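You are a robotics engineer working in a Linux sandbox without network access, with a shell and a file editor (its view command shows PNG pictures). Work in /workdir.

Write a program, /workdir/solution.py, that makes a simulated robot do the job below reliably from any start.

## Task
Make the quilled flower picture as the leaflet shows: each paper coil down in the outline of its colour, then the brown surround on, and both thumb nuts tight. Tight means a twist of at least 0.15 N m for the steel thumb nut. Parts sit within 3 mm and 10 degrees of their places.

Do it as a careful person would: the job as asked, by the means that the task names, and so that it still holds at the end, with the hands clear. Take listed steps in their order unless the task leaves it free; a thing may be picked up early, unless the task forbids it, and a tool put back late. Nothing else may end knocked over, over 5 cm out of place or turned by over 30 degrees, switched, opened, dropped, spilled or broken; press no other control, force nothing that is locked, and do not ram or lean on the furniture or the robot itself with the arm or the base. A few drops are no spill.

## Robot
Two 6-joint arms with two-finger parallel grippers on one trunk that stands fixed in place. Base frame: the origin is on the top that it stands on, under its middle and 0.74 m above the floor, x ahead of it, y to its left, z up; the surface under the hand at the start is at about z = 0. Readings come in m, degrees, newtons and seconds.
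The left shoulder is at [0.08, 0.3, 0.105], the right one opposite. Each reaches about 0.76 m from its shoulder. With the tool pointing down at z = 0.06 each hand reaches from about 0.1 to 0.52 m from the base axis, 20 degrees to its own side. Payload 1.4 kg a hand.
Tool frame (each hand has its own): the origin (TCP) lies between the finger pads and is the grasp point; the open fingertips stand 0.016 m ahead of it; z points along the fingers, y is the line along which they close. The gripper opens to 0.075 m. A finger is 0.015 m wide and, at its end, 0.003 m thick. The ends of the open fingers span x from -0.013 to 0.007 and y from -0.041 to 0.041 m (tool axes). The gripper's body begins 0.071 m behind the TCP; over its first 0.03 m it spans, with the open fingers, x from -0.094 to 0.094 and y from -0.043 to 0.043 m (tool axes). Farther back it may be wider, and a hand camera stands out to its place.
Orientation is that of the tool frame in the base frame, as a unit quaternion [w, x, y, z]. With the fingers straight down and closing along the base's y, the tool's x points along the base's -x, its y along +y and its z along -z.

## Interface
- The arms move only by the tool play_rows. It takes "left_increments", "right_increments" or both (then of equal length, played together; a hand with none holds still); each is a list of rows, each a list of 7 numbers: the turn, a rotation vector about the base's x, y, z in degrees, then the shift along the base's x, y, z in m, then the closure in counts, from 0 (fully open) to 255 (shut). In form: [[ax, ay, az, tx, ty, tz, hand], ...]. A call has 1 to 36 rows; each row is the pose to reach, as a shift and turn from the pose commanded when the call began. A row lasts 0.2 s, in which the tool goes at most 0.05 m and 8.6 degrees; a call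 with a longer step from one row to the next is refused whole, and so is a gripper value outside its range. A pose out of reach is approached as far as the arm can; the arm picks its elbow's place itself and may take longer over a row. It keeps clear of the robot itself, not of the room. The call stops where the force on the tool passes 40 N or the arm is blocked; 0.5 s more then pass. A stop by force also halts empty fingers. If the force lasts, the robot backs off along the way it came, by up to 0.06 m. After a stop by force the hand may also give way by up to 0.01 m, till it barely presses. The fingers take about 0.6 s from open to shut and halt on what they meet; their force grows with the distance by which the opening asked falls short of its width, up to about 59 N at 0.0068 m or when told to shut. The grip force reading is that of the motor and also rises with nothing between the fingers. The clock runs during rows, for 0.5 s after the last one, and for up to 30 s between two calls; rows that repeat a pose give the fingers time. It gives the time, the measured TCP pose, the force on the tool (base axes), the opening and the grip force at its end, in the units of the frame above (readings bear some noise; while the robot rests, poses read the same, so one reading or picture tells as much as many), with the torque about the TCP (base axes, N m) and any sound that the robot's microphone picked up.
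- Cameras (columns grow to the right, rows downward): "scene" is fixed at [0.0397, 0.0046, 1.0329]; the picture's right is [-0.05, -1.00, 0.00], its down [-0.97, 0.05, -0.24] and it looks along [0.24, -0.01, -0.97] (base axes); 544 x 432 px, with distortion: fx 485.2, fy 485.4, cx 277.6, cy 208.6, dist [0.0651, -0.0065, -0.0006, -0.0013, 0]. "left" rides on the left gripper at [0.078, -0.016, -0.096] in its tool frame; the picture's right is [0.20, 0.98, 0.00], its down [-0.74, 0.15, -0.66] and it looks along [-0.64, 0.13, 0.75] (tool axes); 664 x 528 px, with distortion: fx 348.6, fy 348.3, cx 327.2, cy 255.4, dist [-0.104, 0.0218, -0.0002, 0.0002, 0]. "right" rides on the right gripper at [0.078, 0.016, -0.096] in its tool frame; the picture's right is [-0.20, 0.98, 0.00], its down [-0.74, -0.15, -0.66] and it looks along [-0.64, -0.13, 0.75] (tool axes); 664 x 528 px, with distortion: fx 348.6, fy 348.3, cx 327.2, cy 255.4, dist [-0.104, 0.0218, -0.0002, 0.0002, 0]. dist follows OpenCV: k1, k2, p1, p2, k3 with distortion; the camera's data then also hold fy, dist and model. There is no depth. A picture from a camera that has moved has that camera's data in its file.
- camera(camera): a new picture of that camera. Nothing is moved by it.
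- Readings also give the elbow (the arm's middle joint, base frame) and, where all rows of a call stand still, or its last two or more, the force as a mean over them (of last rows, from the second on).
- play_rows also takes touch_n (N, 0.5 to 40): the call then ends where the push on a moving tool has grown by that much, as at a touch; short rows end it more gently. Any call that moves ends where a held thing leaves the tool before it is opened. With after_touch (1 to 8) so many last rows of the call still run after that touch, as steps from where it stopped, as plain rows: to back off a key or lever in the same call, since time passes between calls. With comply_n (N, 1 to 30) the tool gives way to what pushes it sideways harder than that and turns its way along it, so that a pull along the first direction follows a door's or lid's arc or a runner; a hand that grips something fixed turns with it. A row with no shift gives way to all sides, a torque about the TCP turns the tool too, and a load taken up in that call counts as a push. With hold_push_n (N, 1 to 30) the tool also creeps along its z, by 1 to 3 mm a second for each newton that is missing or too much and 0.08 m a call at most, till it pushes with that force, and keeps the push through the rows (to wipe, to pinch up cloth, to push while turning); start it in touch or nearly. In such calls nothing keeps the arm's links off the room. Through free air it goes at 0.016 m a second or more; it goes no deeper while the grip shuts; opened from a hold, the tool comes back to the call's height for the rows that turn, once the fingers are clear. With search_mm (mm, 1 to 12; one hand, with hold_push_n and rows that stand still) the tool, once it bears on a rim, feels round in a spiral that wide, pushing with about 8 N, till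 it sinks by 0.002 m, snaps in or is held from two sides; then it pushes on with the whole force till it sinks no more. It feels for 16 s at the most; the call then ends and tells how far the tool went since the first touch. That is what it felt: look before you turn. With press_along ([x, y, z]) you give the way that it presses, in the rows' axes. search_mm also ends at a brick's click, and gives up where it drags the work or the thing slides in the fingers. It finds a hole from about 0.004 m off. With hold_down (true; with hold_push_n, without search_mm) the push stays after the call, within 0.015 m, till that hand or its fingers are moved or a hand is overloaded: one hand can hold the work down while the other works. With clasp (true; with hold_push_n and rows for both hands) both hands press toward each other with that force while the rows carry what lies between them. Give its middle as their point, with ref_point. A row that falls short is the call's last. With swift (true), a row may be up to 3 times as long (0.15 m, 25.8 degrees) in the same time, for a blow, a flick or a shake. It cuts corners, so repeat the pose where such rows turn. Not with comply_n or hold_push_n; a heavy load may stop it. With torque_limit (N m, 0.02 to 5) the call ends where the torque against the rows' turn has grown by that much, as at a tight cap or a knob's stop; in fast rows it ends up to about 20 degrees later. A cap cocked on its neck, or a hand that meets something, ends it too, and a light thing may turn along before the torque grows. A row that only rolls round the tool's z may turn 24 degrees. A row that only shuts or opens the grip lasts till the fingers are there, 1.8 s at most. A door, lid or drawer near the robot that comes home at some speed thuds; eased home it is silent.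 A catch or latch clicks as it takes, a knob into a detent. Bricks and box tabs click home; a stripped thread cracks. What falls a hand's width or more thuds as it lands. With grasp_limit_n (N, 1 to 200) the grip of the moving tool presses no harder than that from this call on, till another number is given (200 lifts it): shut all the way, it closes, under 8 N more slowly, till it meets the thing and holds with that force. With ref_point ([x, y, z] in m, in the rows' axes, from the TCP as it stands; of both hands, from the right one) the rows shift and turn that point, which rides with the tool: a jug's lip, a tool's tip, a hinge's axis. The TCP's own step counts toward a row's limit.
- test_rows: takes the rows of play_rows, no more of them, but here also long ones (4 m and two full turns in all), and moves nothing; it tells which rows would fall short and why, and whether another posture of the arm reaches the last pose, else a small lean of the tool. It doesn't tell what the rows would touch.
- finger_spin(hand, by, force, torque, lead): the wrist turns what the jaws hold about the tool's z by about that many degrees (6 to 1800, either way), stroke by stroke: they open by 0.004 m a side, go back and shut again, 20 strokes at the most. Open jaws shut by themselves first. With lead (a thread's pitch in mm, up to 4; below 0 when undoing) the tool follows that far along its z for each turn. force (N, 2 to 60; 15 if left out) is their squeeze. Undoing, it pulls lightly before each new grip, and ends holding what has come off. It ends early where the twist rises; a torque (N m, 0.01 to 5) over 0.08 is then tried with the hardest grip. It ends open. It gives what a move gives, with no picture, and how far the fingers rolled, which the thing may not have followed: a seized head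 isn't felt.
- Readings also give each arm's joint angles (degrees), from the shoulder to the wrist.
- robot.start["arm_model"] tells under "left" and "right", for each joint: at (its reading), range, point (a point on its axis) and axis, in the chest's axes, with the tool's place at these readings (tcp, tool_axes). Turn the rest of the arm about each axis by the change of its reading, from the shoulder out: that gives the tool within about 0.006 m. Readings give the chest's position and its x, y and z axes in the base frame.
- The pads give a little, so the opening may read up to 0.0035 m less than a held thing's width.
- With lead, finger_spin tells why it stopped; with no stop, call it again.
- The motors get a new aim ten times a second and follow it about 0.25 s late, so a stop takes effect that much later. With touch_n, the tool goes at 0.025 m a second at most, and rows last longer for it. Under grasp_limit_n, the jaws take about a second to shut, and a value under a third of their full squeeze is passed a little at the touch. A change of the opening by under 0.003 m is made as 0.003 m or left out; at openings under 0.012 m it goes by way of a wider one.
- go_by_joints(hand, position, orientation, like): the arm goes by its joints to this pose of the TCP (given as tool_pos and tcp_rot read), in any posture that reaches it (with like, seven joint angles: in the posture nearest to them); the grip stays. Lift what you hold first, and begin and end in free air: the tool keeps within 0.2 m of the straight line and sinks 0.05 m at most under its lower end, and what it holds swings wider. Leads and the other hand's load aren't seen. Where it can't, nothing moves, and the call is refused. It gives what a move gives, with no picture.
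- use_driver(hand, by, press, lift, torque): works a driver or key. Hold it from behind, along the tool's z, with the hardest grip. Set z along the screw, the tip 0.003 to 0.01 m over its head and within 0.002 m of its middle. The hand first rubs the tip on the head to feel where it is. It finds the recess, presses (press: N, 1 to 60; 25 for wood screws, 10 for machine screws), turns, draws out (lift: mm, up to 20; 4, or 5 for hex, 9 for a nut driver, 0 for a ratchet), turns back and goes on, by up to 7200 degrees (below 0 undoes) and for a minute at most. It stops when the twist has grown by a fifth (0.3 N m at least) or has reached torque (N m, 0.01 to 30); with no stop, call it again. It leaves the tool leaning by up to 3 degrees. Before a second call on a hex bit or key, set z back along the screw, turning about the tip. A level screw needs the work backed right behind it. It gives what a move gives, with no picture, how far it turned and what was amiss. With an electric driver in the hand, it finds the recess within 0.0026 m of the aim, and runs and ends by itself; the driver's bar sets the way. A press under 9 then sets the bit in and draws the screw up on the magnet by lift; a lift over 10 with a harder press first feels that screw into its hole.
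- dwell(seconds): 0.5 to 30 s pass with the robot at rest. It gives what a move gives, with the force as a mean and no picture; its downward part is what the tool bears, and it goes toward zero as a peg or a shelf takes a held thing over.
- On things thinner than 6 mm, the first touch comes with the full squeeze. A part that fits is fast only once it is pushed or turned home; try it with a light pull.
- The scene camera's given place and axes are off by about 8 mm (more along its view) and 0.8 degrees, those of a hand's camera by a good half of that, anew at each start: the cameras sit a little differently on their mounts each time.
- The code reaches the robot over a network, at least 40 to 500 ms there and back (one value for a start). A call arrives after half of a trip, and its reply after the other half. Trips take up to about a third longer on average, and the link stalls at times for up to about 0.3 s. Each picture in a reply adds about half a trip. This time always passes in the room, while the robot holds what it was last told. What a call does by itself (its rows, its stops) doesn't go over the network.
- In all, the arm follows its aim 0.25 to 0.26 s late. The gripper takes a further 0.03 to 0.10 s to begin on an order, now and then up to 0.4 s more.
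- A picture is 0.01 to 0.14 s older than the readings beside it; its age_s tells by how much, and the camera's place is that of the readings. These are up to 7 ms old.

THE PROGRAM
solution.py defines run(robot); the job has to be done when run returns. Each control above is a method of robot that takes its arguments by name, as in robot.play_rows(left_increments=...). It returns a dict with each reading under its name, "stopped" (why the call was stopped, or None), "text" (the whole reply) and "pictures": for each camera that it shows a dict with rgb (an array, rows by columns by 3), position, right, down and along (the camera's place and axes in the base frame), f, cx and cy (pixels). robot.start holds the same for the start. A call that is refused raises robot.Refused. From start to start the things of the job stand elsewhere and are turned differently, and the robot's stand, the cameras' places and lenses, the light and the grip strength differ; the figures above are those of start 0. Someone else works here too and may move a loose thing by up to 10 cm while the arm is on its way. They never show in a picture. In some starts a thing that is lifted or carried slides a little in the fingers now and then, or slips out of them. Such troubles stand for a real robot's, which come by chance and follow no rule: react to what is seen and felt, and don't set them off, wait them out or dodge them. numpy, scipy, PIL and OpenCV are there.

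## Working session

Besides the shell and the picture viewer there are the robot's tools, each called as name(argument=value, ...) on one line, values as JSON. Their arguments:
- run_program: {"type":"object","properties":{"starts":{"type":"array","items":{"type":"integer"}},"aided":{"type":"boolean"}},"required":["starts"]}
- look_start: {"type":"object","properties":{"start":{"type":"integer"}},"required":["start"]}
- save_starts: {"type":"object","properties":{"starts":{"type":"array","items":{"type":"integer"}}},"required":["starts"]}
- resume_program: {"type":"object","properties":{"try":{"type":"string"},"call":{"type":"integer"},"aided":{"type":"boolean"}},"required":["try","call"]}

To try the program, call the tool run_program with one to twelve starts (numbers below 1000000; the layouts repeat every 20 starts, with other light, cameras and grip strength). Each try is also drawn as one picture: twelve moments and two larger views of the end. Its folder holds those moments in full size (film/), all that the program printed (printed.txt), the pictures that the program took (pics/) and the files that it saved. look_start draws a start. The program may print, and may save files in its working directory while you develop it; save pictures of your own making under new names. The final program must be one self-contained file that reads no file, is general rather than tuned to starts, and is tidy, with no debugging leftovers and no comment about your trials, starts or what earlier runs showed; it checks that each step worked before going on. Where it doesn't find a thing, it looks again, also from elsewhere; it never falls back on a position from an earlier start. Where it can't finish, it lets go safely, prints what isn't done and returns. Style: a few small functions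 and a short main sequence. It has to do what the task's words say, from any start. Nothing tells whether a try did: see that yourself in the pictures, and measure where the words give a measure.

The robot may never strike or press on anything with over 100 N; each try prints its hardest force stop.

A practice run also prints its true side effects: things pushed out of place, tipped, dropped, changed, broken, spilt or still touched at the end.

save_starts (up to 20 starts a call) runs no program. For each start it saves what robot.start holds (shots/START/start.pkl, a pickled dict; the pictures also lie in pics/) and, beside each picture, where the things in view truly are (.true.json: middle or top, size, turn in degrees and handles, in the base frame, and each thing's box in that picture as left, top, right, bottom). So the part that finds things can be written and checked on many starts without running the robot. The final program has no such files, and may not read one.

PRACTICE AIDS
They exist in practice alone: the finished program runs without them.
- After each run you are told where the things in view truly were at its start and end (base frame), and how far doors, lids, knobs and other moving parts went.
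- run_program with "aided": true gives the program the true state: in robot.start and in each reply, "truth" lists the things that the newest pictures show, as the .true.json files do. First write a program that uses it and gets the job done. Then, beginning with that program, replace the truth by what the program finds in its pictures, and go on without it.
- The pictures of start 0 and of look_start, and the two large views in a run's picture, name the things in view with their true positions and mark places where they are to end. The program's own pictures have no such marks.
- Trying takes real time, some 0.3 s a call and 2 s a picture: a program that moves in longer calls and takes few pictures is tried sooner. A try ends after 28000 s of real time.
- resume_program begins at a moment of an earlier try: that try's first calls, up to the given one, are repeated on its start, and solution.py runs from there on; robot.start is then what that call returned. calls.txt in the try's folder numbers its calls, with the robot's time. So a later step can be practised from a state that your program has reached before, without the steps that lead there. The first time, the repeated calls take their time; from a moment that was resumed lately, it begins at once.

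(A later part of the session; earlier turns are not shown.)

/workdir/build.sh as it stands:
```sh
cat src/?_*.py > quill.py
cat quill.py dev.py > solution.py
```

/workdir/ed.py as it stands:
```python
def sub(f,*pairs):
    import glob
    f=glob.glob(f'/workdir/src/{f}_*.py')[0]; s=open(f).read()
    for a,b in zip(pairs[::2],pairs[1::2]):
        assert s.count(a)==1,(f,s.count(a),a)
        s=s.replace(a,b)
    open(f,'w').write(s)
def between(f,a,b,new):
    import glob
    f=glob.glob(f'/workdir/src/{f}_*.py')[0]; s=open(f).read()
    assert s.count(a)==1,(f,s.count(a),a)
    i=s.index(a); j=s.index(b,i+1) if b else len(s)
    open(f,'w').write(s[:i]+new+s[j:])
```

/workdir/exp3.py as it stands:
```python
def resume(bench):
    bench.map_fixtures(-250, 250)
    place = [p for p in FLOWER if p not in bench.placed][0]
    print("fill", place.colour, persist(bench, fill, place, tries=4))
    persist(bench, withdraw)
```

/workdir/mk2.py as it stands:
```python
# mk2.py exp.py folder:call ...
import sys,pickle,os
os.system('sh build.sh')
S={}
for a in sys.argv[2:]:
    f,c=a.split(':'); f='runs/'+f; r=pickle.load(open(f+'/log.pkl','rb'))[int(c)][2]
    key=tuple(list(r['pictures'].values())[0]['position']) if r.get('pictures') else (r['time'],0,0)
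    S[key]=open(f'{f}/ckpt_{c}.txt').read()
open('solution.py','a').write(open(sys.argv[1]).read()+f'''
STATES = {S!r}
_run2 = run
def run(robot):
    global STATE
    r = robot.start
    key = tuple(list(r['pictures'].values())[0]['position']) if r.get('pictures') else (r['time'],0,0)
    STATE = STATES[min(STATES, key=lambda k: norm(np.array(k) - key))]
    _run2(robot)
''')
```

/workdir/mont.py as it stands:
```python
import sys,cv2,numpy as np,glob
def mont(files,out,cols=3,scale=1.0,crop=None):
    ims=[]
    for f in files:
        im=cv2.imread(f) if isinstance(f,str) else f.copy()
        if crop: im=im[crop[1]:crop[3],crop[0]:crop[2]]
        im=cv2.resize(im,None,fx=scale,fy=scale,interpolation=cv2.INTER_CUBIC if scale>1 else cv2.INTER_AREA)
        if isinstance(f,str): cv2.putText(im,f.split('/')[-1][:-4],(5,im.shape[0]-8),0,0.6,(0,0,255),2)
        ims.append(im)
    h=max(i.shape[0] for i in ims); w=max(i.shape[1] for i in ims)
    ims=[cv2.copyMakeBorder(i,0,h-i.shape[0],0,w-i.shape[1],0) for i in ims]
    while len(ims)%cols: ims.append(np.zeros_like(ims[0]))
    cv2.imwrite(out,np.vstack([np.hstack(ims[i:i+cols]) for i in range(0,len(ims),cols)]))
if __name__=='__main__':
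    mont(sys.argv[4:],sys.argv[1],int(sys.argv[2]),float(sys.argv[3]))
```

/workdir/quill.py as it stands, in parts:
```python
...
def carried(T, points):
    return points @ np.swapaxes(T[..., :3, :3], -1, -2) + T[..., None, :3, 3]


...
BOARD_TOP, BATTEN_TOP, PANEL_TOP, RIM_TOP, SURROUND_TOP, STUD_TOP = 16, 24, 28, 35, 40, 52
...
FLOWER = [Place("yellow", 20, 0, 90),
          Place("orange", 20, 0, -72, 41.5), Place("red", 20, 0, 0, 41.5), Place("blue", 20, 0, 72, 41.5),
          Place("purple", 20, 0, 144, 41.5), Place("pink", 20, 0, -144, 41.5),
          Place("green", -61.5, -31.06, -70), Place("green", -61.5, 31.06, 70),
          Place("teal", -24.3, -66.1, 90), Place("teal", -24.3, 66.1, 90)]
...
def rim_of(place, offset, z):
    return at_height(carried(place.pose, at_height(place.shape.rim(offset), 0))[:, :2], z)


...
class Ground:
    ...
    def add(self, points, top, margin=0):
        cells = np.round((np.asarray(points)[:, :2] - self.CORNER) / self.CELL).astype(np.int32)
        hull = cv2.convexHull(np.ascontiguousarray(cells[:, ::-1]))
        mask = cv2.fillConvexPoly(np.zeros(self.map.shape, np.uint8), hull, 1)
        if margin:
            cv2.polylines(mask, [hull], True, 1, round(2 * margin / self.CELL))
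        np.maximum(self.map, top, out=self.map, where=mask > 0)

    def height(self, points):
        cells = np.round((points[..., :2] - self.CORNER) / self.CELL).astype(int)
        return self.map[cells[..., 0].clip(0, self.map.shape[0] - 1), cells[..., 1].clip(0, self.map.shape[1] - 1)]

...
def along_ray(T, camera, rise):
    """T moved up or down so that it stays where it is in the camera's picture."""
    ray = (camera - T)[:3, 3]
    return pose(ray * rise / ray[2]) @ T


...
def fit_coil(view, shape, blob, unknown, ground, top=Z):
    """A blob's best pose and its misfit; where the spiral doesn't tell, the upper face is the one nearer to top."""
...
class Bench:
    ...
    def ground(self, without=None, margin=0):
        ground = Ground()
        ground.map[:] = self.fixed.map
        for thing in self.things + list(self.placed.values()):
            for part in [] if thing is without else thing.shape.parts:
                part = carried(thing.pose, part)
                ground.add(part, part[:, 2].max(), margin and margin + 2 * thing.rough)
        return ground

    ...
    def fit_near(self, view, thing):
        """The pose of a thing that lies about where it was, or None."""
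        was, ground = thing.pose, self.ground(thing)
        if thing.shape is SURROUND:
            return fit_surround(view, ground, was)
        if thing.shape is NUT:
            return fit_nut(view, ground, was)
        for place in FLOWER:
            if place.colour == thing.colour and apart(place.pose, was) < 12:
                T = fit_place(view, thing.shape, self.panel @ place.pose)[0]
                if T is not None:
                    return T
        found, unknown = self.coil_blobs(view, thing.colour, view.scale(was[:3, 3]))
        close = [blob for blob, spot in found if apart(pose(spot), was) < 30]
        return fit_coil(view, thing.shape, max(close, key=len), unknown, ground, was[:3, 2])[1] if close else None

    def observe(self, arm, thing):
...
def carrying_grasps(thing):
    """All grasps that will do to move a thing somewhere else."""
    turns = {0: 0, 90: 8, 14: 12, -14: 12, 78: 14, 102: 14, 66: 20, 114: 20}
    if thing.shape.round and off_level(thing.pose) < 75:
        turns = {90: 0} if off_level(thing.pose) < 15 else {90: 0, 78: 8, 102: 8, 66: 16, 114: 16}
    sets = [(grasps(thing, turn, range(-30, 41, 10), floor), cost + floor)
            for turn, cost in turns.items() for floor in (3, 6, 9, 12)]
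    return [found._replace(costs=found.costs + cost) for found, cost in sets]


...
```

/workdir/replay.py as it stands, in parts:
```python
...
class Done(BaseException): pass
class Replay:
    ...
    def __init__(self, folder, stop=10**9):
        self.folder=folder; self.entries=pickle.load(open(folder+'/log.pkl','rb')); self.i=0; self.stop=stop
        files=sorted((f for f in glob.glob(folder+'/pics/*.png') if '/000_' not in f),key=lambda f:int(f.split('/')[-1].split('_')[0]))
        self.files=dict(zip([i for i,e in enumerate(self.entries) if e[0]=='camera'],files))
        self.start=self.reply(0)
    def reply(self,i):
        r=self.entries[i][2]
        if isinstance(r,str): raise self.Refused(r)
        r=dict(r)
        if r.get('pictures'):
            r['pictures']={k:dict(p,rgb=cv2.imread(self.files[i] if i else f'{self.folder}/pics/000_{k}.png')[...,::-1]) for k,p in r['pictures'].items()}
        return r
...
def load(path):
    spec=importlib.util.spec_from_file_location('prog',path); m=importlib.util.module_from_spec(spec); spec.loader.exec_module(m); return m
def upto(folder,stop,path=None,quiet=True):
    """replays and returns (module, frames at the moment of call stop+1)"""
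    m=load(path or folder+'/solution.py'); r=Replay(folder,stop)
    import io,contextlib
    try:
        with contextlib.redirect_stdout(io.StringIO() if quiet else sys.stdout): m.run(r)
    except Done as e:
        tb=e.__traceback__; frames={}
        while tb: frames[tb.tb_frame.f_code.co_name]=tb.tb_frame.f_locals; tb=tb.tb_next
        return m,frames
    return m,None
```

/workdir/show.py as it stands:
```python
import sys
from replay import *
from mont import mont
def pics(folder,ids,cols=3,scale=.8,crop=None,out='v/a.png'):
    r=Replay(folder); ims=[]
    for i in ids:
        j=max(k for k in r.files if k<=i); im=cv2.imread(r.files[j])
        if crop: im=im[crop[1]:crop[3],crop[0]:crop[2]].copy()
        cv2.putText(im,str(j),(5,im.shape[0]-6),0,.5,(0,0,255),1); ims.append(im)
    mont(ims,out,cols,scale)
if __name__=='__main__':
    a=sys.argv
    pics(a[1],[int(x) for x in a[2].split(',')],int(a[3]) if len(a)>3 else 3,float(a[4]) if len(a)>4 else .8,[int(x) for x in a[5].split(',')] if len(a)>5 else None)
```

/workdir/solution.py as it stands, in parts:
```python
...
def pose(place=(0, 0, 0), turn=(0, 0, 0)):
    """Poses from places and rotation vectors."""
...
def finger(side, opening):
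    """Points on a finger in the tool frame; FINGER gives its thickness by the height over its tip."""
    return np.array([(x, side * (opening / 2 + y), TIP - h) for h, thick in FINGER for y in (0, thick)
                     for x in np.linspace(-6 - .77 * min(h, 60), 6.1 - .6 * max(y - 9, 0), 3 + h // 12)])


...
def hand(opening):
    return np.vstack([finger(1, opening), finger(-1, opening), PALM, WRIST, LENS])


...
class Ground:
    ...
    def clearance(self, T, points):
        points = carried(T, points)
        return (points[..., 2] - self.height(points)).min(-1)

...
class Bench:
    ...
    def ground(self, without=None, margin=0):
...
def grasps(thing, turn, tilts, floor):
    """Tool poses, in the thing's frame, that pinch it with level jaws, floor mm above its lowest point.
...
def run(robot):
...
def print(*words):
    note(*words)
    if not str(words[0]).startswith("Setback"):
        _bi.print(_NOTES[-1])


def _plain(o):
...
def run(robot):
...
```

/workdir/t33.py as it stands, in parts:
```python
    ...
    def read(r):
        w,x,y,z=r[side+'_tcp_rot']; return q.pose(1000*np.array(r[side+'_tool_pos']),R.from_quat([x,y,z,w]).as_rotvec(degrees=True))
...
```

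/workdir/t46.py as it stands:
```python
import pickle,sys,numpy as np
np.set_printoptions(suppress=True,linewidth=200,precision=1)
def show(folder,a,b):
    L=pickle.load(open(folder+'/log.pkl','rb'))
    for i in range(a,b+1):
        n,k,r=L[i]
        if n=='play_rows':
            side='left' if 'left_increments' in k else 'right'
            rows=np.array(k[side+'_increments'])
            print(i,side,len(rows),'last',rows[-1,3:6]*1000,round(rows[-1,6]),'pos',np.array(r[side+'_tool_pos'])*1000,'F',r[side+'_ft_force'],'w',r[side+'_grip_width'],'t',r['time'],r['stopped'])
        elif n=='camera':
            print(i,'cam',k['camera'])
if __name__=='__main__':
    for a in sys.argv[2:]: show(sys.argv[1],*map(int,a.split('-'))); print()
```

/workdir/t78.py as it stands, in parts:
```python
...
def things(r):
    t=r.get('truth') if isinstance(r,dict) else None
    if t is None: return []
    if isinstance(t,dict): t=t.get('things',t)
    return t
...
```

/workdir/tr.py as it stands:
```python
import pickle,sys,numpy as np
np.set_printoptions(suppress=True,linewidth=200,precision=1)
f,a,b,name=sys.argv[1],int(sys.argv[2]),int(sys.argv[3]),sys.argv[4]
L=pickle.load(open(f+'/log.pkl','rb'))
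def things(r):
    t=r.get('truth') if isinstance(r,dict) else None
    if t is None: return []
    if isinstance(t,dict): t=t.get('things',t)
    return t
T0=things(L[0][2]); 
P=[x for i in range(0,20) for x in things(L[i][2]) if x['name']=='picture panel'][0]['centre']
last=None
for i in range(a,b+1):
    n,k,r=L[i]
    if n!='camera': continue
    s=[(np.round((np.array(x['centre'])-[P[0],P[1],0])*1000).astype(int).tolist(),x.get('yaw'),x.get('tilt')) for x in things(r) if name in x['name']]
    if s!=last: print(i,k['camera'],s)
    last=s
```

resume_program(try="021_start204", call=301, aided=true)

```text
start 204: the program ran to its end; ended at 641 s after 42 calls; force stops 0; side effects: none; picture: runs/022_start204/film.png
truly, at the start (base frame, m): centre coil middle [0.178, -0.007, 0.009], turned 70.0 degrees; petal coil middle [0.225, -0.348, 0.025], turned -6.0 degrees; petal coil middle [0.496, -0.216, 0.025], turned -153.0 degrees; petal coil middle [0.192, -0.136, 0.009], turned -71.0 degrees; petal coil middle [0.345, -0.218, 0.025], turned -147.0 degrees; petal coil middle [0.358, -0.349, 0.025], turned 78.0 degrees; leaf coil middle [0.414, -0.167, 0.025], turned 47.0 degrees; bud coil middle [0.183, -0.25, 0.009], turned -106.0 degrees; leaf coil middle [0.501, -0.347, 0.025], turned -50.0 degrees; bud coil middle [0.513, -0.011, 0.025], turned 120.0 degrees; picture surround middle [0.335, 0.3, 0.03], turned -90.0 degrees; steel thumb nut middle [0.515, -0.09, 0.023], turned 2.0 degrees; steel thumb nut middle [0.473, 0.141, 0.023], turned 71.0 degrees; quilling board middle [0.38, 0.035, 0.013], turned -90.0 degrees; picture panel middle [0.335, 0.035, 0.034], turned -90.0 degrees; orange t-shirt middle [0.394, 0.607, 0.038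], its own corners (two of the hem, then the upper outer ends) [[0.35, 0.622, 0.005], [0.405, 0.625, 0.005], [0.493, 0.626, 0.005], [0.349, 0.555, 0.005]], the middle of its top edge [0.424, 0.605, 0.061], 19% lying open
truly, at the end (base frame, m): centre coil middle [0.355, 0.035, 0.037], turned 148.0 degrees; petal coil middle [0.396, 0.035, 0.037], turned 0.0 degrees; petal coil middle [0.368, -0.005, 0.037], turned -71.0 degrees; petal coil middle [0.322, 0.01, 0.037], turned -144.0 degrees; petal coil middle [0.321, 0.059, 0.037], turned 144.0 degrees; petal coil middle [0.367, 0.074, 0.037], turned 72.0 degrees; leaf coil middle [0.274, 0.004, 0.037], turned 110.0 degrees; bud coil middle [0.183, -0.25, 0.009], turned -106.0 degrees; leaf coil middle [0.274, 0.065, 0.037], turned 70.0 degrees; bud coil middle [0.312, -0.031, 0.04], turned 114.0 degrees; picture surround middle [0.335, 0.3, 0.03], turned -90.0 degrees; steel thumb nut middle [0.515, -0.09, 0.023], turned 2.0 degrees; steel thumb nut middle [0.473, 0.141, 0.023], turned 71.0 degrees; orange t-shirt middle [0.394, 0.607, 0.038], its own corners (two of the hem, then the upper outer ends) [[0.35, 0.622, 0.005], [0.405, 0.625, 0.005], [0.493, 0.626, 0.005], [0.349, 0.555, 0.005]], the middle of its top edge [0.424, 0.605, 0.061], 19% lying open; grey shirt tray middle [0.4, 0.615, 0.043], turned -90.0 degrees
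[10] Setback: the teal part can't be grasped
[20] Setback: the teal part can't be grasped
[30] Setback: the teal part can't be grasped
[40] Setback: the teal part can't be grasped
[40] fill teal False
[42] cpu 37 robot time 641.0
```

resume_program(try="021_start200", call=378, aided=true)

```text
start 200: the program ran to its end; ended at 906 s after 67 calls; force stops 0; side effects: none; picture: runs/023_start200/film.png
truly, at the start (base frame, m): centre coil middle [0.316, -0.114, 0.025], turned -16.0 degrees; petal coil middle [0.227, -0.306, 0.025], turned 160.0 degrees; petal coil middle [0.335, -0.174, 0.025], turned -49.0 degrees; petal coil middle [0.198, -0.111, 0.011], turned 79.0 degrees; petal coil middle [0.398, -0.178, 0.025], turned -9.0 degrees; petal coil middle [0.335, -0.306, 0.025], turned -89.0 degrees; leaf coil middle [0.362, -0.071, 0.025], turned -71.0 degrees; bud coil middle [0.218, -0.263, 0.025], turned -88.0 degrees; leaf coil middle [0.53, -0.15, 0.025], turned 55.0 degrees; bud coil middle [0.505, -0.013, 0.025], turned 46.0 degrees; picture surround middle [0.335, 0.35, 0.03], turned -90.0 degrees; steel thumb nut middle [0.537, 0.13, 0.023], turned 1.0 degrees; steel thumb nut middle [0.507, 0.261, 0.023], turned -9.0 degrees; quilling board middle [0.38, 0.085, 0.013], turned -90.0 degrees; picture panel middle [0.335, 0.085, 0.034], turned -90.0 degrees; quilling leaflet middle [0.669, 0.108, 0.133], turned -91.0 degrees
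truly, at the end (base frame, m): centre coil middle [0.355, 0.085, 0.037], turned 97.0 degrees; petal coil middle [0.397, 0.085, 0.037], turned 0.0 degrees; petal coil middle [0.368, 0.046, 0.037], turned -72.0 degrees; petal coil middle [0.321, 0.061, 0.037], turned -144.0 degrees; petal coil middle [0.322, 0.11, 0.037], turned 144.0 degrees; petal coil middle [0.368, 0.124, 0.037], turned 72.0 degrees; leaf coil middle [0.274, 0.055, 0.037], turned -70.0 degrees; bud coil middle [0.311, 0.151, 0.037], turned -180.0 degrees; leaf coil middle [0.275, 0.116, 0.037], turned 70.0 degrees; bud coil middle [0.311, 0.019, 0.037], turned 42.0 degrees; picture surround middle [0.335, 0.35, 0.03], turned -90.0 degrees; steel thumb nut middle [0.537, 0.13, 0.023], turned 1.0 degrees; steel thumb nut middle [0.507, 0.261, 0.023], turned -9.0 degrees; orange t-shirt middle [0.394, 0.657, 0.038], its own corners (two of the hem, then the upper outer ends) [[0.35, 0.672, 0.005], [0.405, 0.675, 0.005], [0.493, 0.676, 0.005], [0.349, 0.605, 0.005]], the middle of its top edge [0.424, 0.655, 0.061], 19% lying open; grey shirt tray middle [0.4, 0.665, 0.043], turned -90.0 degrees
[66] fill teal True
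[67] cpu 16 robot time 906.3
```

```bash
cd /workdir; ls -d runs/02[2-9]*
```

```text
runs/022_start204
runs/023_start200
```

```bash
cd /workdir && head -12 runs/022_start204/notes.txt | cut -c1-150; grep -v "in hand\|  off" runs/023_start200/notes.txt | cut -c1-150; cat > t83.py <<'E'
from replay import *
m,F=upto('runs/022_start204',9)
E
python - <<'E'
import sys; sys.path.insert(0,'/workdir')
from replay import *
np.set_printoptions(suppress=True,precision=1,linewidth=200)
f='runs/022_start204'
m=load(f+'/solution.py'); r=Replay(f)
def plan(bench,thing,goal):
    import pickle; pickle.dump((m._plain(bench),bench.things.index(thing)),open('/tmp/b204.pkl','wb')); print(thing.pose); raise Done()
m.plan=plan
try: m.run(r)
except Done: pass
E
python show.py runs/022_start204 2,4,6,10 2 .8
```

```text
[2] inspect teal False None None
[4] inspect teal False [1.  0.5 3.6] 34.66
[7] inspect teal False [0.9 0.3 3.6] 35.18
[10] Setback: the teal part can't be grasped
[12] inspect teal False None None
[14] inspect teal False [1.2 0.4 3.6] 34.8
[17] inspect teal False [0.8 0.3 3.7] 36.23
[20] Setback: the teal part can't be grasped
[22] inspect teal False None None
[24] inspect teal False [1.  0.4 3.6] 34.61
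[27] inspect teal False [0.8 0.5 3.6] 35.14
[30] Setback: the teal part can't be grasped
[2] inspect teal False None None
[4] inspect teal False [-0.9 -2.4  3.9] 47.64
[7] inspect teal False None None
[12]   close 0.11 [ 3.  -0.5 -0.1  0.1  0.   1.1]
[16]   close -0.42 [0. 0. 0. 0. 0. 0.]
[16] teal left relay [-25.3  64.1  40.4] 50 tilt 0
[20]   gripped [-0.3 -1.2 -0.6] [-0.4 -0.2  0.1]
[31]   close 0.51 [-2.6  2.9  0.9  1.2 -0.5 19. ]
[31] teal right relay [-87.1 -95.8  37.8] 91 tilt 40
[35]   gripped [ 1.3  2.3 -1.1] [0.4 0.1 0.2]
[48]   close 0.98 [ 0.2  0.   0.1 -0.3 -0.   5.4]
[48] teal left final [-80.1 -94.3  36.5] 0 tilt 0
[53]   gripped [ 1.4 -1.  -0.8] [0.5 0.1 0. ]
[54]   pinned 0.94 [ 0.6  0.1 16.9]
[64] inspect teal True [-0.1  0.1  0.2] 1.55
[66] inspect teal True [-0.2  0.   0.1] 0.72
[66] fill teal True
[67] cpu 16 robot time 906.3[ WARN:0@0.477] global loadsave.cpp:275 findDecoder imread_('runs/022_start204/pics/000_right.png'): can't open/read file: check file path/integrity
Traceback (most recent call last):
  File "<stdin>", line 5, in <module>
  File "/workdir/replay.py", line 10, in __init__
    self.start=self.reply(0)
               ~~~~~~~~~~^^^
  File "/workdir/replay.py", line 16, in reply
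    r['pictures']={k:dict(p,rgb=cv2.imread(self.files[i] if i else f'{self.folder}/pics/000_{k}.png')[...,::-1]) for k,p in r['pictures'].items()}
                                ~~~~~~~~~~~~~~~~~~~~~~~~~~~~~~~~~~~~~~~~~~~~~~~~~~~~~~~~~~~~~~~~~~~~~^^^^^^^^^^
TypeError: 'NoneType' object is not subscriptable
[ WARN:0@0.012] global loadsave.cpp:275 findDecoder imread_('runs/022_start204/pics/000_right.png'): can't open/read file: check file path/integrity
Traceback (most recent call last):
  File "/workdir/show.py", line 13, in <module>
    pics(a[1],[int(x) for x in a[2].split(',')],int(a[3]) if len(a)>3 else 3,float(a[4]) if len(a)>4 else .8,[int(x) for x in a[5].split(',')] if len(a)>5 else None)
    ~~~~^^^^^^^^^^^^^^^^^^^^^^^^^^^^^^^^^^^^^^^^^^^^^^^^^^^^^^^^^^^^^^^^^^^^^^^^^^^^^^^^^^^^^^^^^^^^^^^^^^^^^^^^^^^^^^^^^^^^^^^^^^^^^^^^^^^^^^^^^^^^^^^^^^^^^^^^^^^^^
  File "/workdir/show.py", line 5, in pics
    r=Replay(folder); ims=[]
  File "/workdir/replay.py", line 10, in __init__
    self.start=self.reply(0)
               ~~~~~~~~~~^^^
  File "/workdir/replay.py", line 16, in reply
    r['pictures']={k:dict(p,rgb=cv2.imread(self.files[i] if i else f'{self.folder}/pics/000_{k}.png')[...,::-1]) for k,p in r['pictures'].items()}
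                                ~~~~~~~~~~~~~~~~~~~~~~~~~~~~~~~~~~~~~~~~~~~~~~~~~~~~~~~~~~~~~~~~~~~~~^^^^^^^^^^
TypeError: 'NoneType' object is not subscriptable
```

View /workdir/v/a.png

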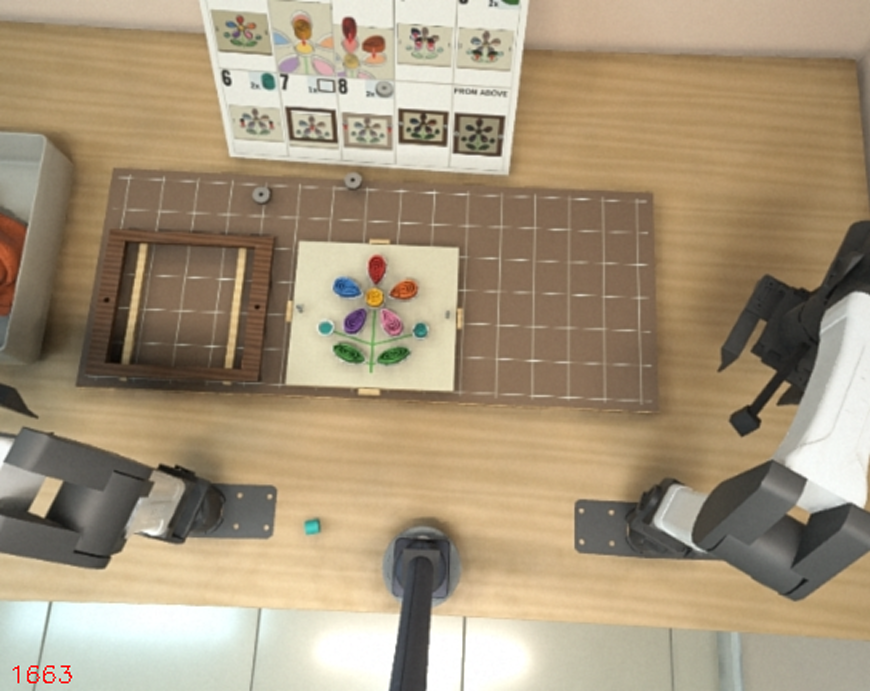

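```bash
cd /workdir && python - <<'E'
s=open('replay.py').read()
s=s.replace("        if r.get('pictures'):\n","        if r.get('pictures') and (i or glob.glob(self.folder+'/pics/000_*')):\n")
open('replay.py','w').write(s)
E
ls runs/022_start204/pics | head -4; python - <<'E'
import sys; sys.path.insert(0,'/workdir')
from replay import *
np.set_printoptions(suppress=True,precision=2,linewidth=200)
f='runs/022_start204'
m=load(f+'/solution.py'); r=Replay(f)
def plan(bench,thing,goal):
    import pickle; pickle.dump((m._plain(bench),bench.things.index(thing)),open('/tmp/b204.pkl','wb')); print(thing.pose)
    g=bench.ground(thing,2)
    for turn in range(0,180,15):
      for floor in (9,12):
        found=m.grasps(thing,turn,[0,20,-20],floor); tools=thing.pose@found.tools
        jaws=np.vstack([m.finger(s,found.width) for s in (1,-1)])
        print(turn,floor,round(found.width,1),g.clearance(tools,jaws).round(1),g.clearance(tools,m.hand(found.width+12)).round(1),g.clearance(tools,m.hand(found.width+7)).round(1))
    raise Done()
m.plan=plan
try: m.run(r)
except Done: pass
E
python show.py runs/022_start204 2,4,7,10 2 .8
```

```text
344_right.json
344_right.png
346_right.json
346_right.png
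[10] Setback: the teal part is not where it was
[20] Setback: the teal part is not where it was
[30] Setback: the teal part is not where it was
[40] Setback: the teal part is not where it was
[40] fill teal False
[42] cpu 25 robot time 641.0
```

View /workdir/v/a.png

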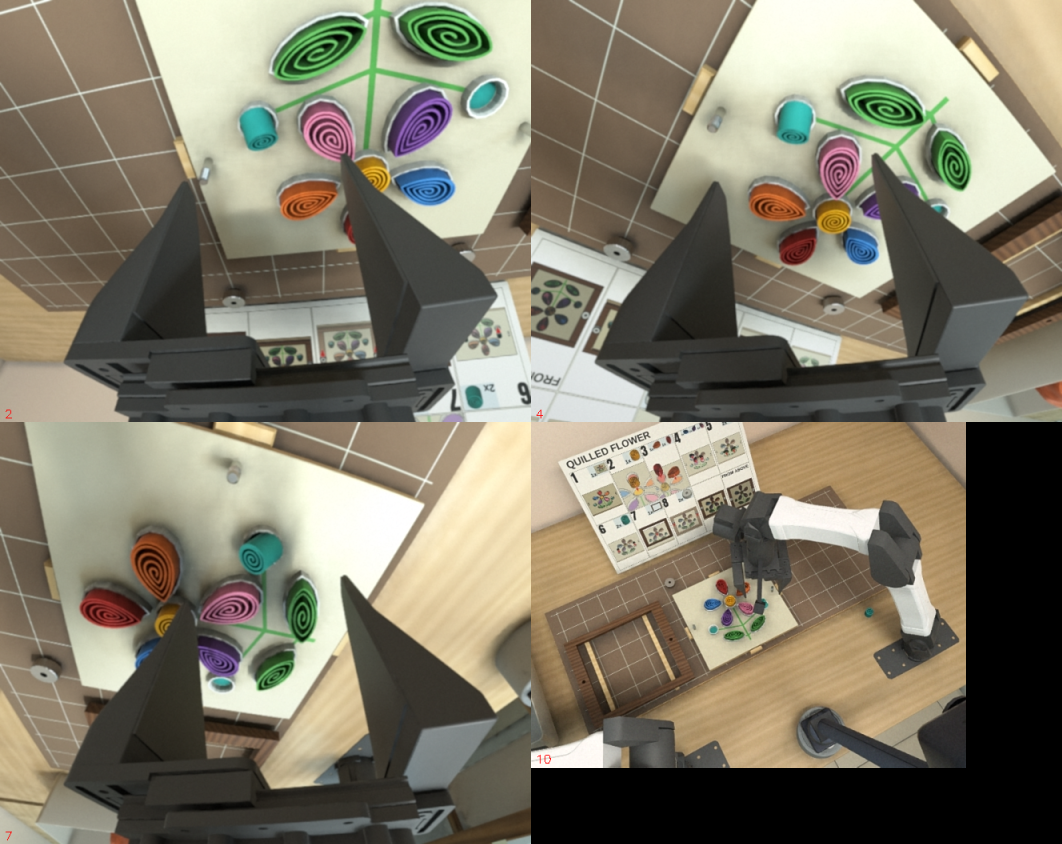

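```bash
cd /workdir && python - <<'E'
s=open('replay.py').read()
s=s.replace("        self.files=dict(","        files=files[len(files)-sum(e[0]=='camera' for e in self.entries):] if not glob.glob(folder+'/pics/000_*') else files\n        self.files=dict(")
open('replay.py','w').write(s)
E
python - <<'E'
import sys; sys.path.insert(0,'/workdir')
from replay import *
np.set_printoptions(suppress=True,precision=2,linewidth=200)
f='runs/022_start204'
m=load(f+'/solution.py'); r=Replay(f)
def plan(bench,thing,goal):
    import pickle; pickle.dump((m._plain(bench),bench.things.index(thing)),open('/tmp/b204.pkl','wb')); print(thing.pose)
    g=bench.ground(thing,2)
    for turn in range(0,180,15):
      for floor in (9,12):
        found=m.grasps(thing,turn,[0,20,-20],floor); tools=thing.pose@found.tools
        jaws=np.vstack([m.finger(s,found.width) for s in (1,-1)])
        print(turn,floor,round(found.width,1),g.clearance(tools,jaws).round(1),g.clearance(tools,m.hand(found.width+12)).round(1),g.clearance(tools,m.hand(found.width+7)).round(1))
    raise Done()
m.plan=plan
try: m.run(r)
except Done: pass
E
```

```text
[[ -0.47  -0.67   0.58 -21.6 ]
 [  0.88  -0.41   0.23 -64.27]
 [  0.09   0.62   0.78  34.01]
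 [  0.     0.     0.     1.  ]]
0 9 24.6 [-4.2 -4.2 -4.2 -4.2 -4.2 -4.2] [ 2.8  2.8  2.8  2.8  2.8 -0.7] [-4.2 -2.1  2.8  1.8 -4.2 -0.7]
0 12 24.6 [-1.2 -1.2 -1.2 -1.2 -1.2 -1.2] [5.8 5.8 5.8 5.8 5.8 2.3] [-1.2  0.9  5.8  4.8 -1.2  2.3]
15 9 24.6 [-4.2 -4.2 -4.2 -4.2 -4.2 -6.1] [ 2.8  2.8  2.8 -2.2  2.8 -6.1] [-4.2 -2.1 -4.2 -4.2 -2.1 -6.1]
15 12 24.6 [-1.2 -1.2 -1.2 -1.2 -1.2 -3.1] [ 5.8  5.8  5.8  0.8  5.8 -3.1] [-1.2  0.9 -1.2 -1.2  0.9 -3.1]
30 9 24.3 [-4.2 -4.2 -4.2 -4.2 -4.2 -6.1] [ -4.2  -2.9 -10.1  -8.2  -0.1 -10.2] [-4.2 -2.9 -2.1 -2.2 -2.1 -6.1]
30 12 24.3 [-1.2 -1.2 -1.2 -1.2 -1.2 -3.1] [-1.2  0.1 -7.1 -5.2  2.9 -7.2] [-1.2  0.1  0.9  0.8  0.9 -3.1]
45 9 23.7 [-4.2 -4.2 -4.2 -4.2 -4.2 -4.2] [-14.2  -8.6 -10.1  -8.2 -10.1 -10.2] [ -4.2  -4.2  -0.9  -8.2  -0.1 -10.2]
45 12 23.7 [-1.2 -1.2 -1.2 -1.2 -1.2 -1.2] [-11.2  -5.6  -7.1  -5.2  -7.1  -7.2] [-1.2 -1.2  2.1 -5.2  2.9 -7.2]
60 9 22.4 [-4.2 -4.2 -4.2 -4.2 -4.2 -4.2] [ -8.2  -8.6  -4.4  -8.2  -2.9 -10.2] [-4.2 -2.1 -2.1 -4.2 -2.1 -4.2]
60 12 22.4 [-1.2 -1.2 -1.2 -1.2 -1.2 -1.2] [-5.2 -5.6 -1.4 -5.2  0.1 -7.2] [-1.2  0.9  0.9 -1.2  0.9 -1.2]
75 9 20.5 [-4.2 -4.2 -4.2 -4.2 -4.2 -4.2] [-4.2 -0.1 -4.2 -4.2 -4.2 -2.1] [-4.2 -4.2 -2.1 -4.2 -0.1 -4.2]
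75 12 20.5 [-1.2 -1.2 -1.2 -1.2 -1.2 -1.2] [-1.2  2.9 -1.2 -1.2 -1.2  0.9] [-1.2 -1.2  0.9 -1.2  2.9 -1.2]
90 9 17.9 [-4.2 -4.2 -4.2 -4.2 -4.2 -4.2] [-2.2  2.8 -6.1  1.8 -2.9 -0.7] [-4.2 -4.2 -4.2 -4.2 -2.1 -4.2]
90 12 17.9 [-1.2 -1.2 -1.2 -1.2 -1.2 -1.2] [ 0.8  5.8 -3.1  4.8  0.1  2.3] [-1.2 -1.2 -1.2 -1.2  0.9 -1.2]
105 9 20.5 [-4.2 -4.2 -6.1 -4.2 -4.2 -4.2] [ -8.2  -2.9 -10.2   2.8  -2.9  -0.1] [-2.2  2.8 -6.1  2.8 -0.1 -4.2]
105 12 20.5 [-1.2 -1.2 -3.1 -1.2 -1.2 -1.2] [-5.2  0.1 -7.2  5.8  0.1  2.9] [ 0.8  5.8 -3.1  5.8  2.9 -1.2]
120 9 22.4 [-4.2 -4.2 -6.1 -4.2 -2.1 -4.2] [-2.2  2.8 -6.1  2.8  2.8  2.8] [-2.2  2.8 -6.1  2.8  2.8 -4.2]
120 12 22.4 [-1.2 -1.2 -3.1 -1.2  0.9 -1.2] [ 0.8  5.8 -3.1  5.8  5.8  5.8] [ 0.8  5.8 -3.1  5.8  5.8 -1.2]
135 9 23.7 [-4.2 -4.2 -4.2 -4.2 -4.2 -4.2] [ 2.8  2.8 -0.7  2.8  2.8  2.8] [ 2.8  2.8 -0.7  2.8  2.8  2.8]
135 12 23.7 [-1.2 -1.2 -1.2 -1.2 -1.2 -1.2] [5.8 5.8 2.3 5.8 5.8 5.8] [5.8 5.8 2.3 5.8 5.8 5.8]
150 9 24.3 [-4.2 -4.2 -4.2 -4.2 -4.2 -4.2] [ 2.8  2.8  2.8  2.8  2.8 -0.9] [ 2.8 -2.1  2.8  2.8  2.8 -0.9]
150 12 24.3 [-1.2 -1.2 -1.2 -1.2 -1.2 -1.2] [5.8 5.8 5.8 5.8 5.8 2.1] [5.8 0.9 5.8 5.8 5.8 2.1]
165 9 24.6 [-4.2 -4.2 -4.2 -4.2 -4.2 -4.2] [ 2.8  2.8 -0.7  2.8  2.8  2.8] [ 2.8  2.8 -2.1  2.8  2.8 -4.2]
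165 12 24.6 [-1.2 -1.2 -1.2 -1.2 -1.2 -1.2] [5.8 5.8 2.3 5.8 5.8 5.8] [ 5.8  5.8  0.9  5.8  5.8 -1.2]
[10] cpu 6 robot time 548.0
```

```bash
cd /workdir && python - <<'E'
from ed import *
sub('e','''        return fit_coil(view, thing.shape, max(close, key=len), unknown, ground, was[:3, 2])[1] if close else None
''','''        if not close:
            return None
        T = fit_coil(view, thing.shape, max(close, key=len), unknown, ground, was[:3, 2])[1]
        corners = carried(T, thing.shape.corners)
        sunk = min(ground.height(corners).min(), PANEL_TOP) - corners[:, 2].min()
        return along_ray(T, view.pose, sunk if sunk > 1.5 else 0)
''')
sub('f','''{90: 0, 78: 8, 102: 8, 66: 16, 114: 16}''','''{90: 0, 78: 8, 102: 8, 60: 20, 120: 20, 30: 50, 150: 50}''')
E
python mk2.py exp3.py 021_start200:378 021_start200:422 021_start204:270 021_start204:301; python -c "import solution"
```

```text
(no output)
```

resume_program(try="021_start204", call=301, aided=true)

```text
start 204: the program ran to its end; ended at 725 s after 85 calls; force stops 0; side effects: none; picture: runs/024_start204/film.png
truly, at the start (base frame, m): centre coil middle [0.178, -0.007, 0.009], turned 70.0 degrees; petal coil middle [0.225, -0.348, 0.025], turned -6.0 degrees; petal coil middle [0.496, -0.216, 0.025], turned -153.0 degrees; petal coil middle [0.192, -0.136, 0.009], turned -71.0 degrees; petal coil middle [0.345, -0.218, 0.025], turned -147.0 degrees; petal coil middle [0.358, -0.349, 0.025], turned 78.0 degrees; leaf coil middle [0.414, -0.167, 0.025], turned 47.0 degrees; bud coil middle [0.183, -0.25, 0.009], turned -106.0 degrees; leaf coil middle [0.501, -0.347, 0.025], turned -50.0 degrees; bud coil middle [0.513, -0.011, 0.025], turned 120.0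 degrees; picture surround middle [0.335, 0.3, 0.03], turned -90.0 degrees; steel thumb nut middle [0.515, -0.09, 0.023], turned 2.0 degrees; steel thumb nut middle [0.473, 0.141, 0.023], turned 71.0 degrees; quilling board middle [0.38, 0.035, 0.013], turned -90.0 degrees; picture panel middle [0.335, 0.035, 0.034], turned -90.0 degrees; orange t-shirt middle [0.394, 0.607, 0.038], its own corners (two of the hem, then the upper outer ends) [[0.35, 0.622, 0.005], [0.405, 0.625, 0.005], [0.493, 0.626, 0.005], [0.349, 0.555, 0.005]], the middle of its top edge [0.424, 0.605, 0.061], 19% lying open
truly, at the end (base frame, m): centre coil middle [0.355, 0.035, 0.037], turned 148.0 degrees; petal coil middle [0.396, 0.035, 0.037], turned 0.0 degrees; petal coil middle [0.368, -0.005, 0.037], turned -71.0 degrees; petal coil middle [0.322, 0.01, 0.037], turned -144.0 degrees; petal coil middle [0.321, 0.059, 0.037], turned 144.0 degrees; petal coil middle [0.367, 0.074, 0.037], turned 72.0 degrees; leaf coil middle [0.274, 0.003, 0.037], turned 110.0 degrees; bud coil middle [0.183, -0.25, 0.009], turned -106.0 degrees; leaf coil middle [0.274, 0.065, 0.037], turned 70.0 degrees; bud coil middle [0.312, -0.031, 0.04], turned 115.0 degrees; picture surround middle [0.335, 0.3, 0.03], turned -90.0 degrees; steel thumb nut middle [0.515, -0.09, 0.023], turned 2.0 degrees; steel thumb nut middle [0.473, 0.141, 0.023], turned 71.0 degrees; orange t-shirt middle [0.394, 0.607, 0.038], its own corners (two of the hem, then the upper outer ends) [[0.35, 0.622, 0.005], [0.405, 0.625, 0.005], [0.493, 0.626, 0.005], [0.349, 0.555, 0.005]], the middle of its top edge [0.424, 0.605, 0.061], 19% lying open; grey shirt tray middle [0.4, 0.615, 0.043], turned -90.0 degrees
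[19] Setback: the part isn't properly between the fingers
[40] Setback: the part isn't properly between the fingers
[60] Setback: the part isn't properly between the fingers
[81] Setback: the part isn't properly between the fingers
[81] fill teal False
[85] cpu 53 robot time 724.7
```

```bash
cd /workdir; cut -c1-150 runs/024_start204/notes.txt; python tr.py runs/024_start204 0 0 bud 2>&1 | tail -1
```

```text
[2] inspect teal False None None
[4] inspect teal False [1.  0.6 3.6] 35.01
[7] inspect teal False [0.8 0.5 3.6] 35.63
[12]   close 0.09 [-0.4 -0.2 -0.5  0.3  0.5 -3.3]
[16]   close 0.15 [ 0.9 -1.1 -0.  -0.1  0.1  1.5]
[16] teal right relay [-24.  -65.9  39.8] 30 tilt 0
[19] Setback: the part isn't properly between the fingers
[23] inspect teal False None None
[25] inspect teal False [1.1 0.4 3.6] 34.43
[28] inspect teal False [0.9 0.4 3.6] 35.32
[33]   close 0.08 [ 0.2 -0.5 -0.3 -0.3  0.7  1.4]
[37]   close 0.12 [ 0.  -0.5 -0.3  0.1 -0.1  0.9]
[37] teal right relay [-24.  -65.9  40.2] 40 tilt 0
[40] Setback: the part isn't properly between the fingers
[44] inspect teal False None None
[46] inspect teal False [1.1 0.6 3.6] 34.89
[49] inspect teal False None None
[54]   close 0.13 [-0.2 -0.2 -0.3  0.1  0.4 -2. ]
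[58]   close 0.18 [ 0.2 -0.4 -0.5 -0.   0.3  1.8]
[58] teal right relay [-23.8 -65.9  40.2] 38 tilt 0
[60] Setback: the part isn't properly between the fingers
[64] inspect teal False None None
[66] inspect teal False [1.  0.5 3.6] 34.2
[69] inspect teal False [0.9 0.5 3.6] 35.92
[74]   close 0.16 [-0.3 -0.2 -0.4  0.3  0.2 -2. ]
[78]   close 0.2 [-0.3 -0.2 -0.4  0.4  0.1 -1.8]
[78] teal right relay [-23.8 -66.   40.2] 39 tilt 0
[81] Setback: the part isn't properly between the fingers
[81] fill teal False
[85] cpu 53 robot time 724.7
```

```bash
cd /workdir && python t46.py runs/024_start204 14-21 35-41 | cut -c1-190; python - <<'E'
import pickle
L=pickle.load(open('/workdir/runs/024_start204/log.pkl','rb'))
print(L[19][1].get('grasp_limit_n'),L[19][2]['text'][:900])
E
python show.py runs/024_start204 12,16,37,58 2 1 130,60,530,360
```

```text
14 cam right
15 right 10 last [ -5.4  -2.9 -30.3] 153 pos [309.4 -24.9  70.1] F [-4.8, -3.9, -3.4] w 0.0377 t 565.2 None
16 cam right
17 right 5 last [  0.4  -1.3 -19. ] 153 pos [310.4 -25.5  52.4] F [-0.9, -0.1, 1.4] w 0.0289 t 567.4 None
18 right 2 last [ 0.1 -0.1 -0.4] 153 pos [309.7 -25.9  51.6] F [1.2, 1.9, 1.2] w 0.0289 t 568.5 None
19 right 3 last [0. 0. 0.] 255 pos [310.4 -25.6  50.9] F [-3.5, -2.4, -0.1] w 0.0235 t 570.2 None
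20 right 2 last [0. 0. 0.] 148 pos [310.4 -25.7  51. ] F [-0.7, -0.1, -0.5] w 0.0315 t 571.5 None
21 right 6 last [ 0.6 -0.  39. ] 148 pos [311.9 -26.4  88.4] F [-0.5, 0.1, -1.6] w 0.0315 t 573.4 None

35 cam right
36 right 10 last [ -8.3  -6.5 -28.2] 153 pos [309.5 -26.   71.9] F [0.1, 0.0, -0.9] w 0.0389 t 613.0 None
37 cam right
38 right 5 last [  1.2  -0.8 -20. ] 153 pos [310.3 -25.9  52.5] F [1.1, 1.1, 1.5] w 0.0299 t 615.2 None
39 right 2 last [ 0.2 -0.  -0.5] 153 pos [311.  -25.6  50.7] F [-4.5, -4.0, -0.4] w 0.0299 t 616.3 None
40 right 3 last [0. 0. 0.] 255 pos [311.2 -25.3  50.4] F [-0.2, 0.2, -0.8] w 0.0236 t 618.2 None
41 right 2 last [0. 0. 0.] 148 pos [311.2 -25.3  50.4] F [0.0, -0.6, -0.3] w 0.0316 t 619.5 None

8 time: 570.2
left_tool_pos: [0.1369, 0.4775, 0.1544]
left_tcp_rot: [-0.001, -0.611, 0.792, -0.008]
left_ft_force: [-0.5, 0.8, -0.1]
left_mean force: [0.18, 0.21, -0.06]
left_ft_torque: [0.0, 0.0, 0.03]
left_grip_width: 0.075
left_finger_force: 0.0
left_joint angles: [-68.7, -6.8, 0.0, 104.4, 83.0, 89.2, 6.6]
left_elbow: [0.0561, 0.29, 0.3671]
right_tool_pos: [0.3104, -0.0256, 0.0509]
right_tcp_rot: [0.011, -0.156, 0.988, -0.001]
right_ft_force: [-3.5, -2.4, -0.1]
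right_mean force: [-2.99, -2.59, -0.11]
right_ft_torque: [0.0, -0.05, -0.03]
right_grip_width: 0.0235
right_finger_force: 9.1
right_joint angles: [44.9, 31.2, 0.0, 81.3, 66.5, 90.8, 26.9]
right_elbow: [0.1711, -0.189, 0.3312]
right joints allow a turn about the tool's z of: [90.0, -150.0]
chest position: [-0.0002, 0.0, 0.1049]
chest axes: [[1.0, 0.0, 0.0], [0.0, 1.0, 0.0], [0.0, 0.0, 1.0]]
```

View /workdir/v/a.png

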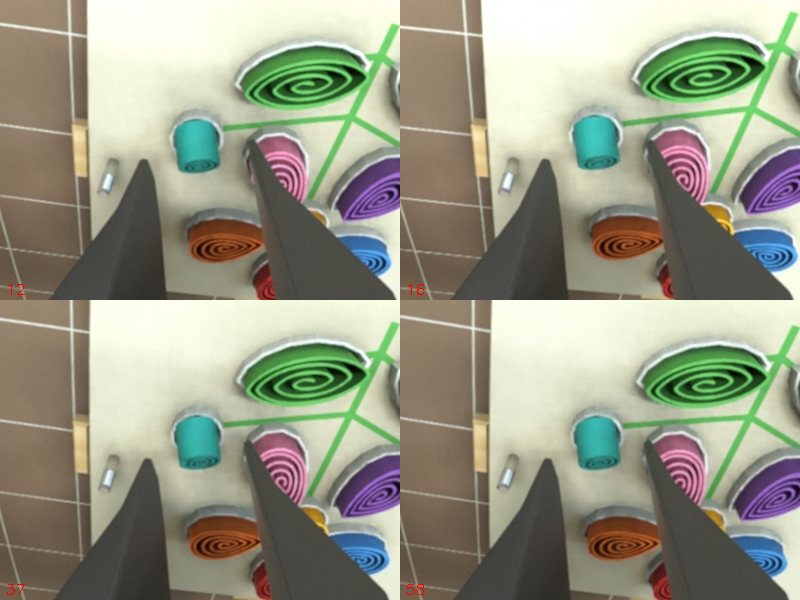

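```bash
cd /workdir && python - <<'E'
from ed import *
sub('e','''        ground.map[:] = self.fixed.map
''','''        ground.map[:] = self.fixed.map
        for place in FLOWER if margin else []:
            ground.add(rim_of(place, 3, 0), RIM_TOP + margin, margin)
''')
sub('f','(3, 6, 9, 12)','(3, 7, 10.5, 13)')
E
python mk2.py exp3.py 021_start200:378 021_start200:422 021_start204:270 021_start204:301; python -c "import solution"
```

```text
(no output)
```

resume_program(try="021_start204", call=301, aided=true)

```text
start 204: the program ran to its end; ended at 622 s after 51 calls; force stops 0; side effects: none; picture: runs/025_start204/film.png
truly, at the start (base frame, m): centre coil middle [0.178, -0.007, 0.009], turned 70.0 degrees; petal coil middle [0.225, -0.348, 0.025], turned -6.0 degrees; petal coil middle [0.496, -0.216, 0.025], turned -153.0 degrees; petal coil middle [0.192, -0.136, 0.009], turned -71.0 degrees; petal coil middle [0.345, -0.218, 0.025], turned -147.0 degrees; petal coil middle [0.358, -0.349, 0.025], turned 78.0 degrees; leaf coil middle [0.414, -0.167, 0.025], turned 47.0 degrees; bud coil middle [0.183, -0.25, 0.009], turned -106.0 degrees; leaf coil middle [0.501, -0.347, 0.025], turned -50.0 degrees; bud coil middle [0.513, -0.011, 0.025], turned 120.0 degrees; picture surround middle [0.335, 0.3, 0.03], turned -90.0 degrees; steel thumb nut middle [0.515, -0.09, 0.023], turned 2.0 degrees; steel thumb nut middle [0.473, 0.141, 0.023], turned 71.0 degrees; quilling board middle [0.38, 0.035, 0.013], turned -90.0 degrees; picture panel middle [0.335, 0.035, 0.034], turned -90.0 degrees; orange t-shirt middle [0.394, 0.607, 0.038], its own corners (two of the hem, then the upper outer ends) [[0.35, 0.622, 0.005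], [0.405, 0.625, 0.005], [0.493, 0.626, 0.005], [0.349, 0.555, 0.005]], the middle of its top edge [0.424, 0.605, 0.061], 19% lying open
truly, at the end (base frame, m): centre coil middle [0.355, 0.035, 0.037], turned 148.0 degrees; petal coil middle [0.396, 0.035, 0.037], turned 0.0 degrees; petal coil middle [0.368, -0.005, 0.037], turned -71.0 degrees; petal coil middle [0.322, 0.01, 0.037], turned -144.0 degrees; petal coil middle [0.321, 0.059, 0.037], turned 144.0 degrees; petal coil middle [0.367, 0.074, 0.037], turned 72.0 degrees; leaf coil middle [0.274, 0.003, 0.037], turned 110.0 degrees; bud coil middle [0.183, -0.25, 0.009], turned -106.0 degrees; leaf coil middle [0.274, 0.065, 0.037], turned 70.0 degrees; bud coil middle [0.31, -0.031, 0.037], turned 88.0 degrees; picture surround middle [0.335, 0.3, 0.03], turned -90.0 degrees; steel thumb nut middle [0.515, -0.09, 0.023], turned 2.0 degrees; steel thumb nut middle [0.473, 0.141, 0.023], turned 71.0 degrees; orange t-shirt middle [0.394, 0.607, 0.038], its own corners (two of the hem, then the upper outer ends) [[0.35, 0.622, 0.005], [0.405, 0.625, 0.005], [0.493, 0.626, 0.005], [0.349, 0.555, 0.005]], the middle of its top edge [0.424, 0.605, 0.061], 19% lying open; grey shirt tray middle [0.4, 0.615, 0.043], turned -90.0 degrees
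[49] fill teal True
[51] cpu 16 robot time 622.0
```

```bash
cd /workdir; cut -c1-150 runs/025_start204/notes.txt
```

```text
[2] inspect teal False None None
[4] inspect teal False [0.9 0.5 3.6] 34.79
[7] inspect teal False [0.8 0.5 3.7] 36.55
[12]   close 0.06 [ 0.  -0.6 -0.1 -0.2  0.1  2. ]
[16]   close 0.23 [-0.3  0.3 -0.1 -0.4  0.2  3.2]
[16] teal right relay [-24.3 -66.3  41.7] 28 tilt 0
[20]   gripped [ 0.4  0.7 -0.4] [-0.1  0.3 -0.1]
[29]   close 0.95 [-0.2  0.   0.1 -0.2  0.   6.3]
[29] teal right final [-85.1 -91.8  36.5] 0 tilt 0
[34]   gripped [0.3 1.  0.4] [0.1 0.1 0.1]
[35]   pinned 0.94 [ 0.3  0.  21.4]
[37]   in hand 0.93 [-0.   0.6] pitched 0.93 [-0.1  0. ] 0.73 17.2
[39]   in hand 0.93 [-0.  -0.3] pitched 0.94 [-0.1 -0.1] 0.72 17.2
[39]    off 46.0 [ 0.3 -0.6 -0.7] [ 0.3 -0.6 -0.7] [0.9, -0.3, 1.0]
[41]   in hand 0.93 [ 0.  -0.2] pitched 0.94 [-0.1 -0.1] 0.69 17.2
[41]    off 46.0 [0.8 0.  0.2] [0.8 0.  0.2] [0.1, -0.3, 0.2]
[43]   in hand 0.93 [-0.  -0.6] pitched 0.93 [-0.2 -0. ] 1.2 17.2
[43]    off 36.5 [0.1 0.3 0.6] [0.1 0.3 0.6] [1.2, 0.1, 1.0]
[47] inspect teal True [-0.3  0.1  0.1] 0.77
[49] inspect teal True [-0.6  0.2  0.2] 1.17
[49] fill teal True
[51] cpu 16 robot time 622.0
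```

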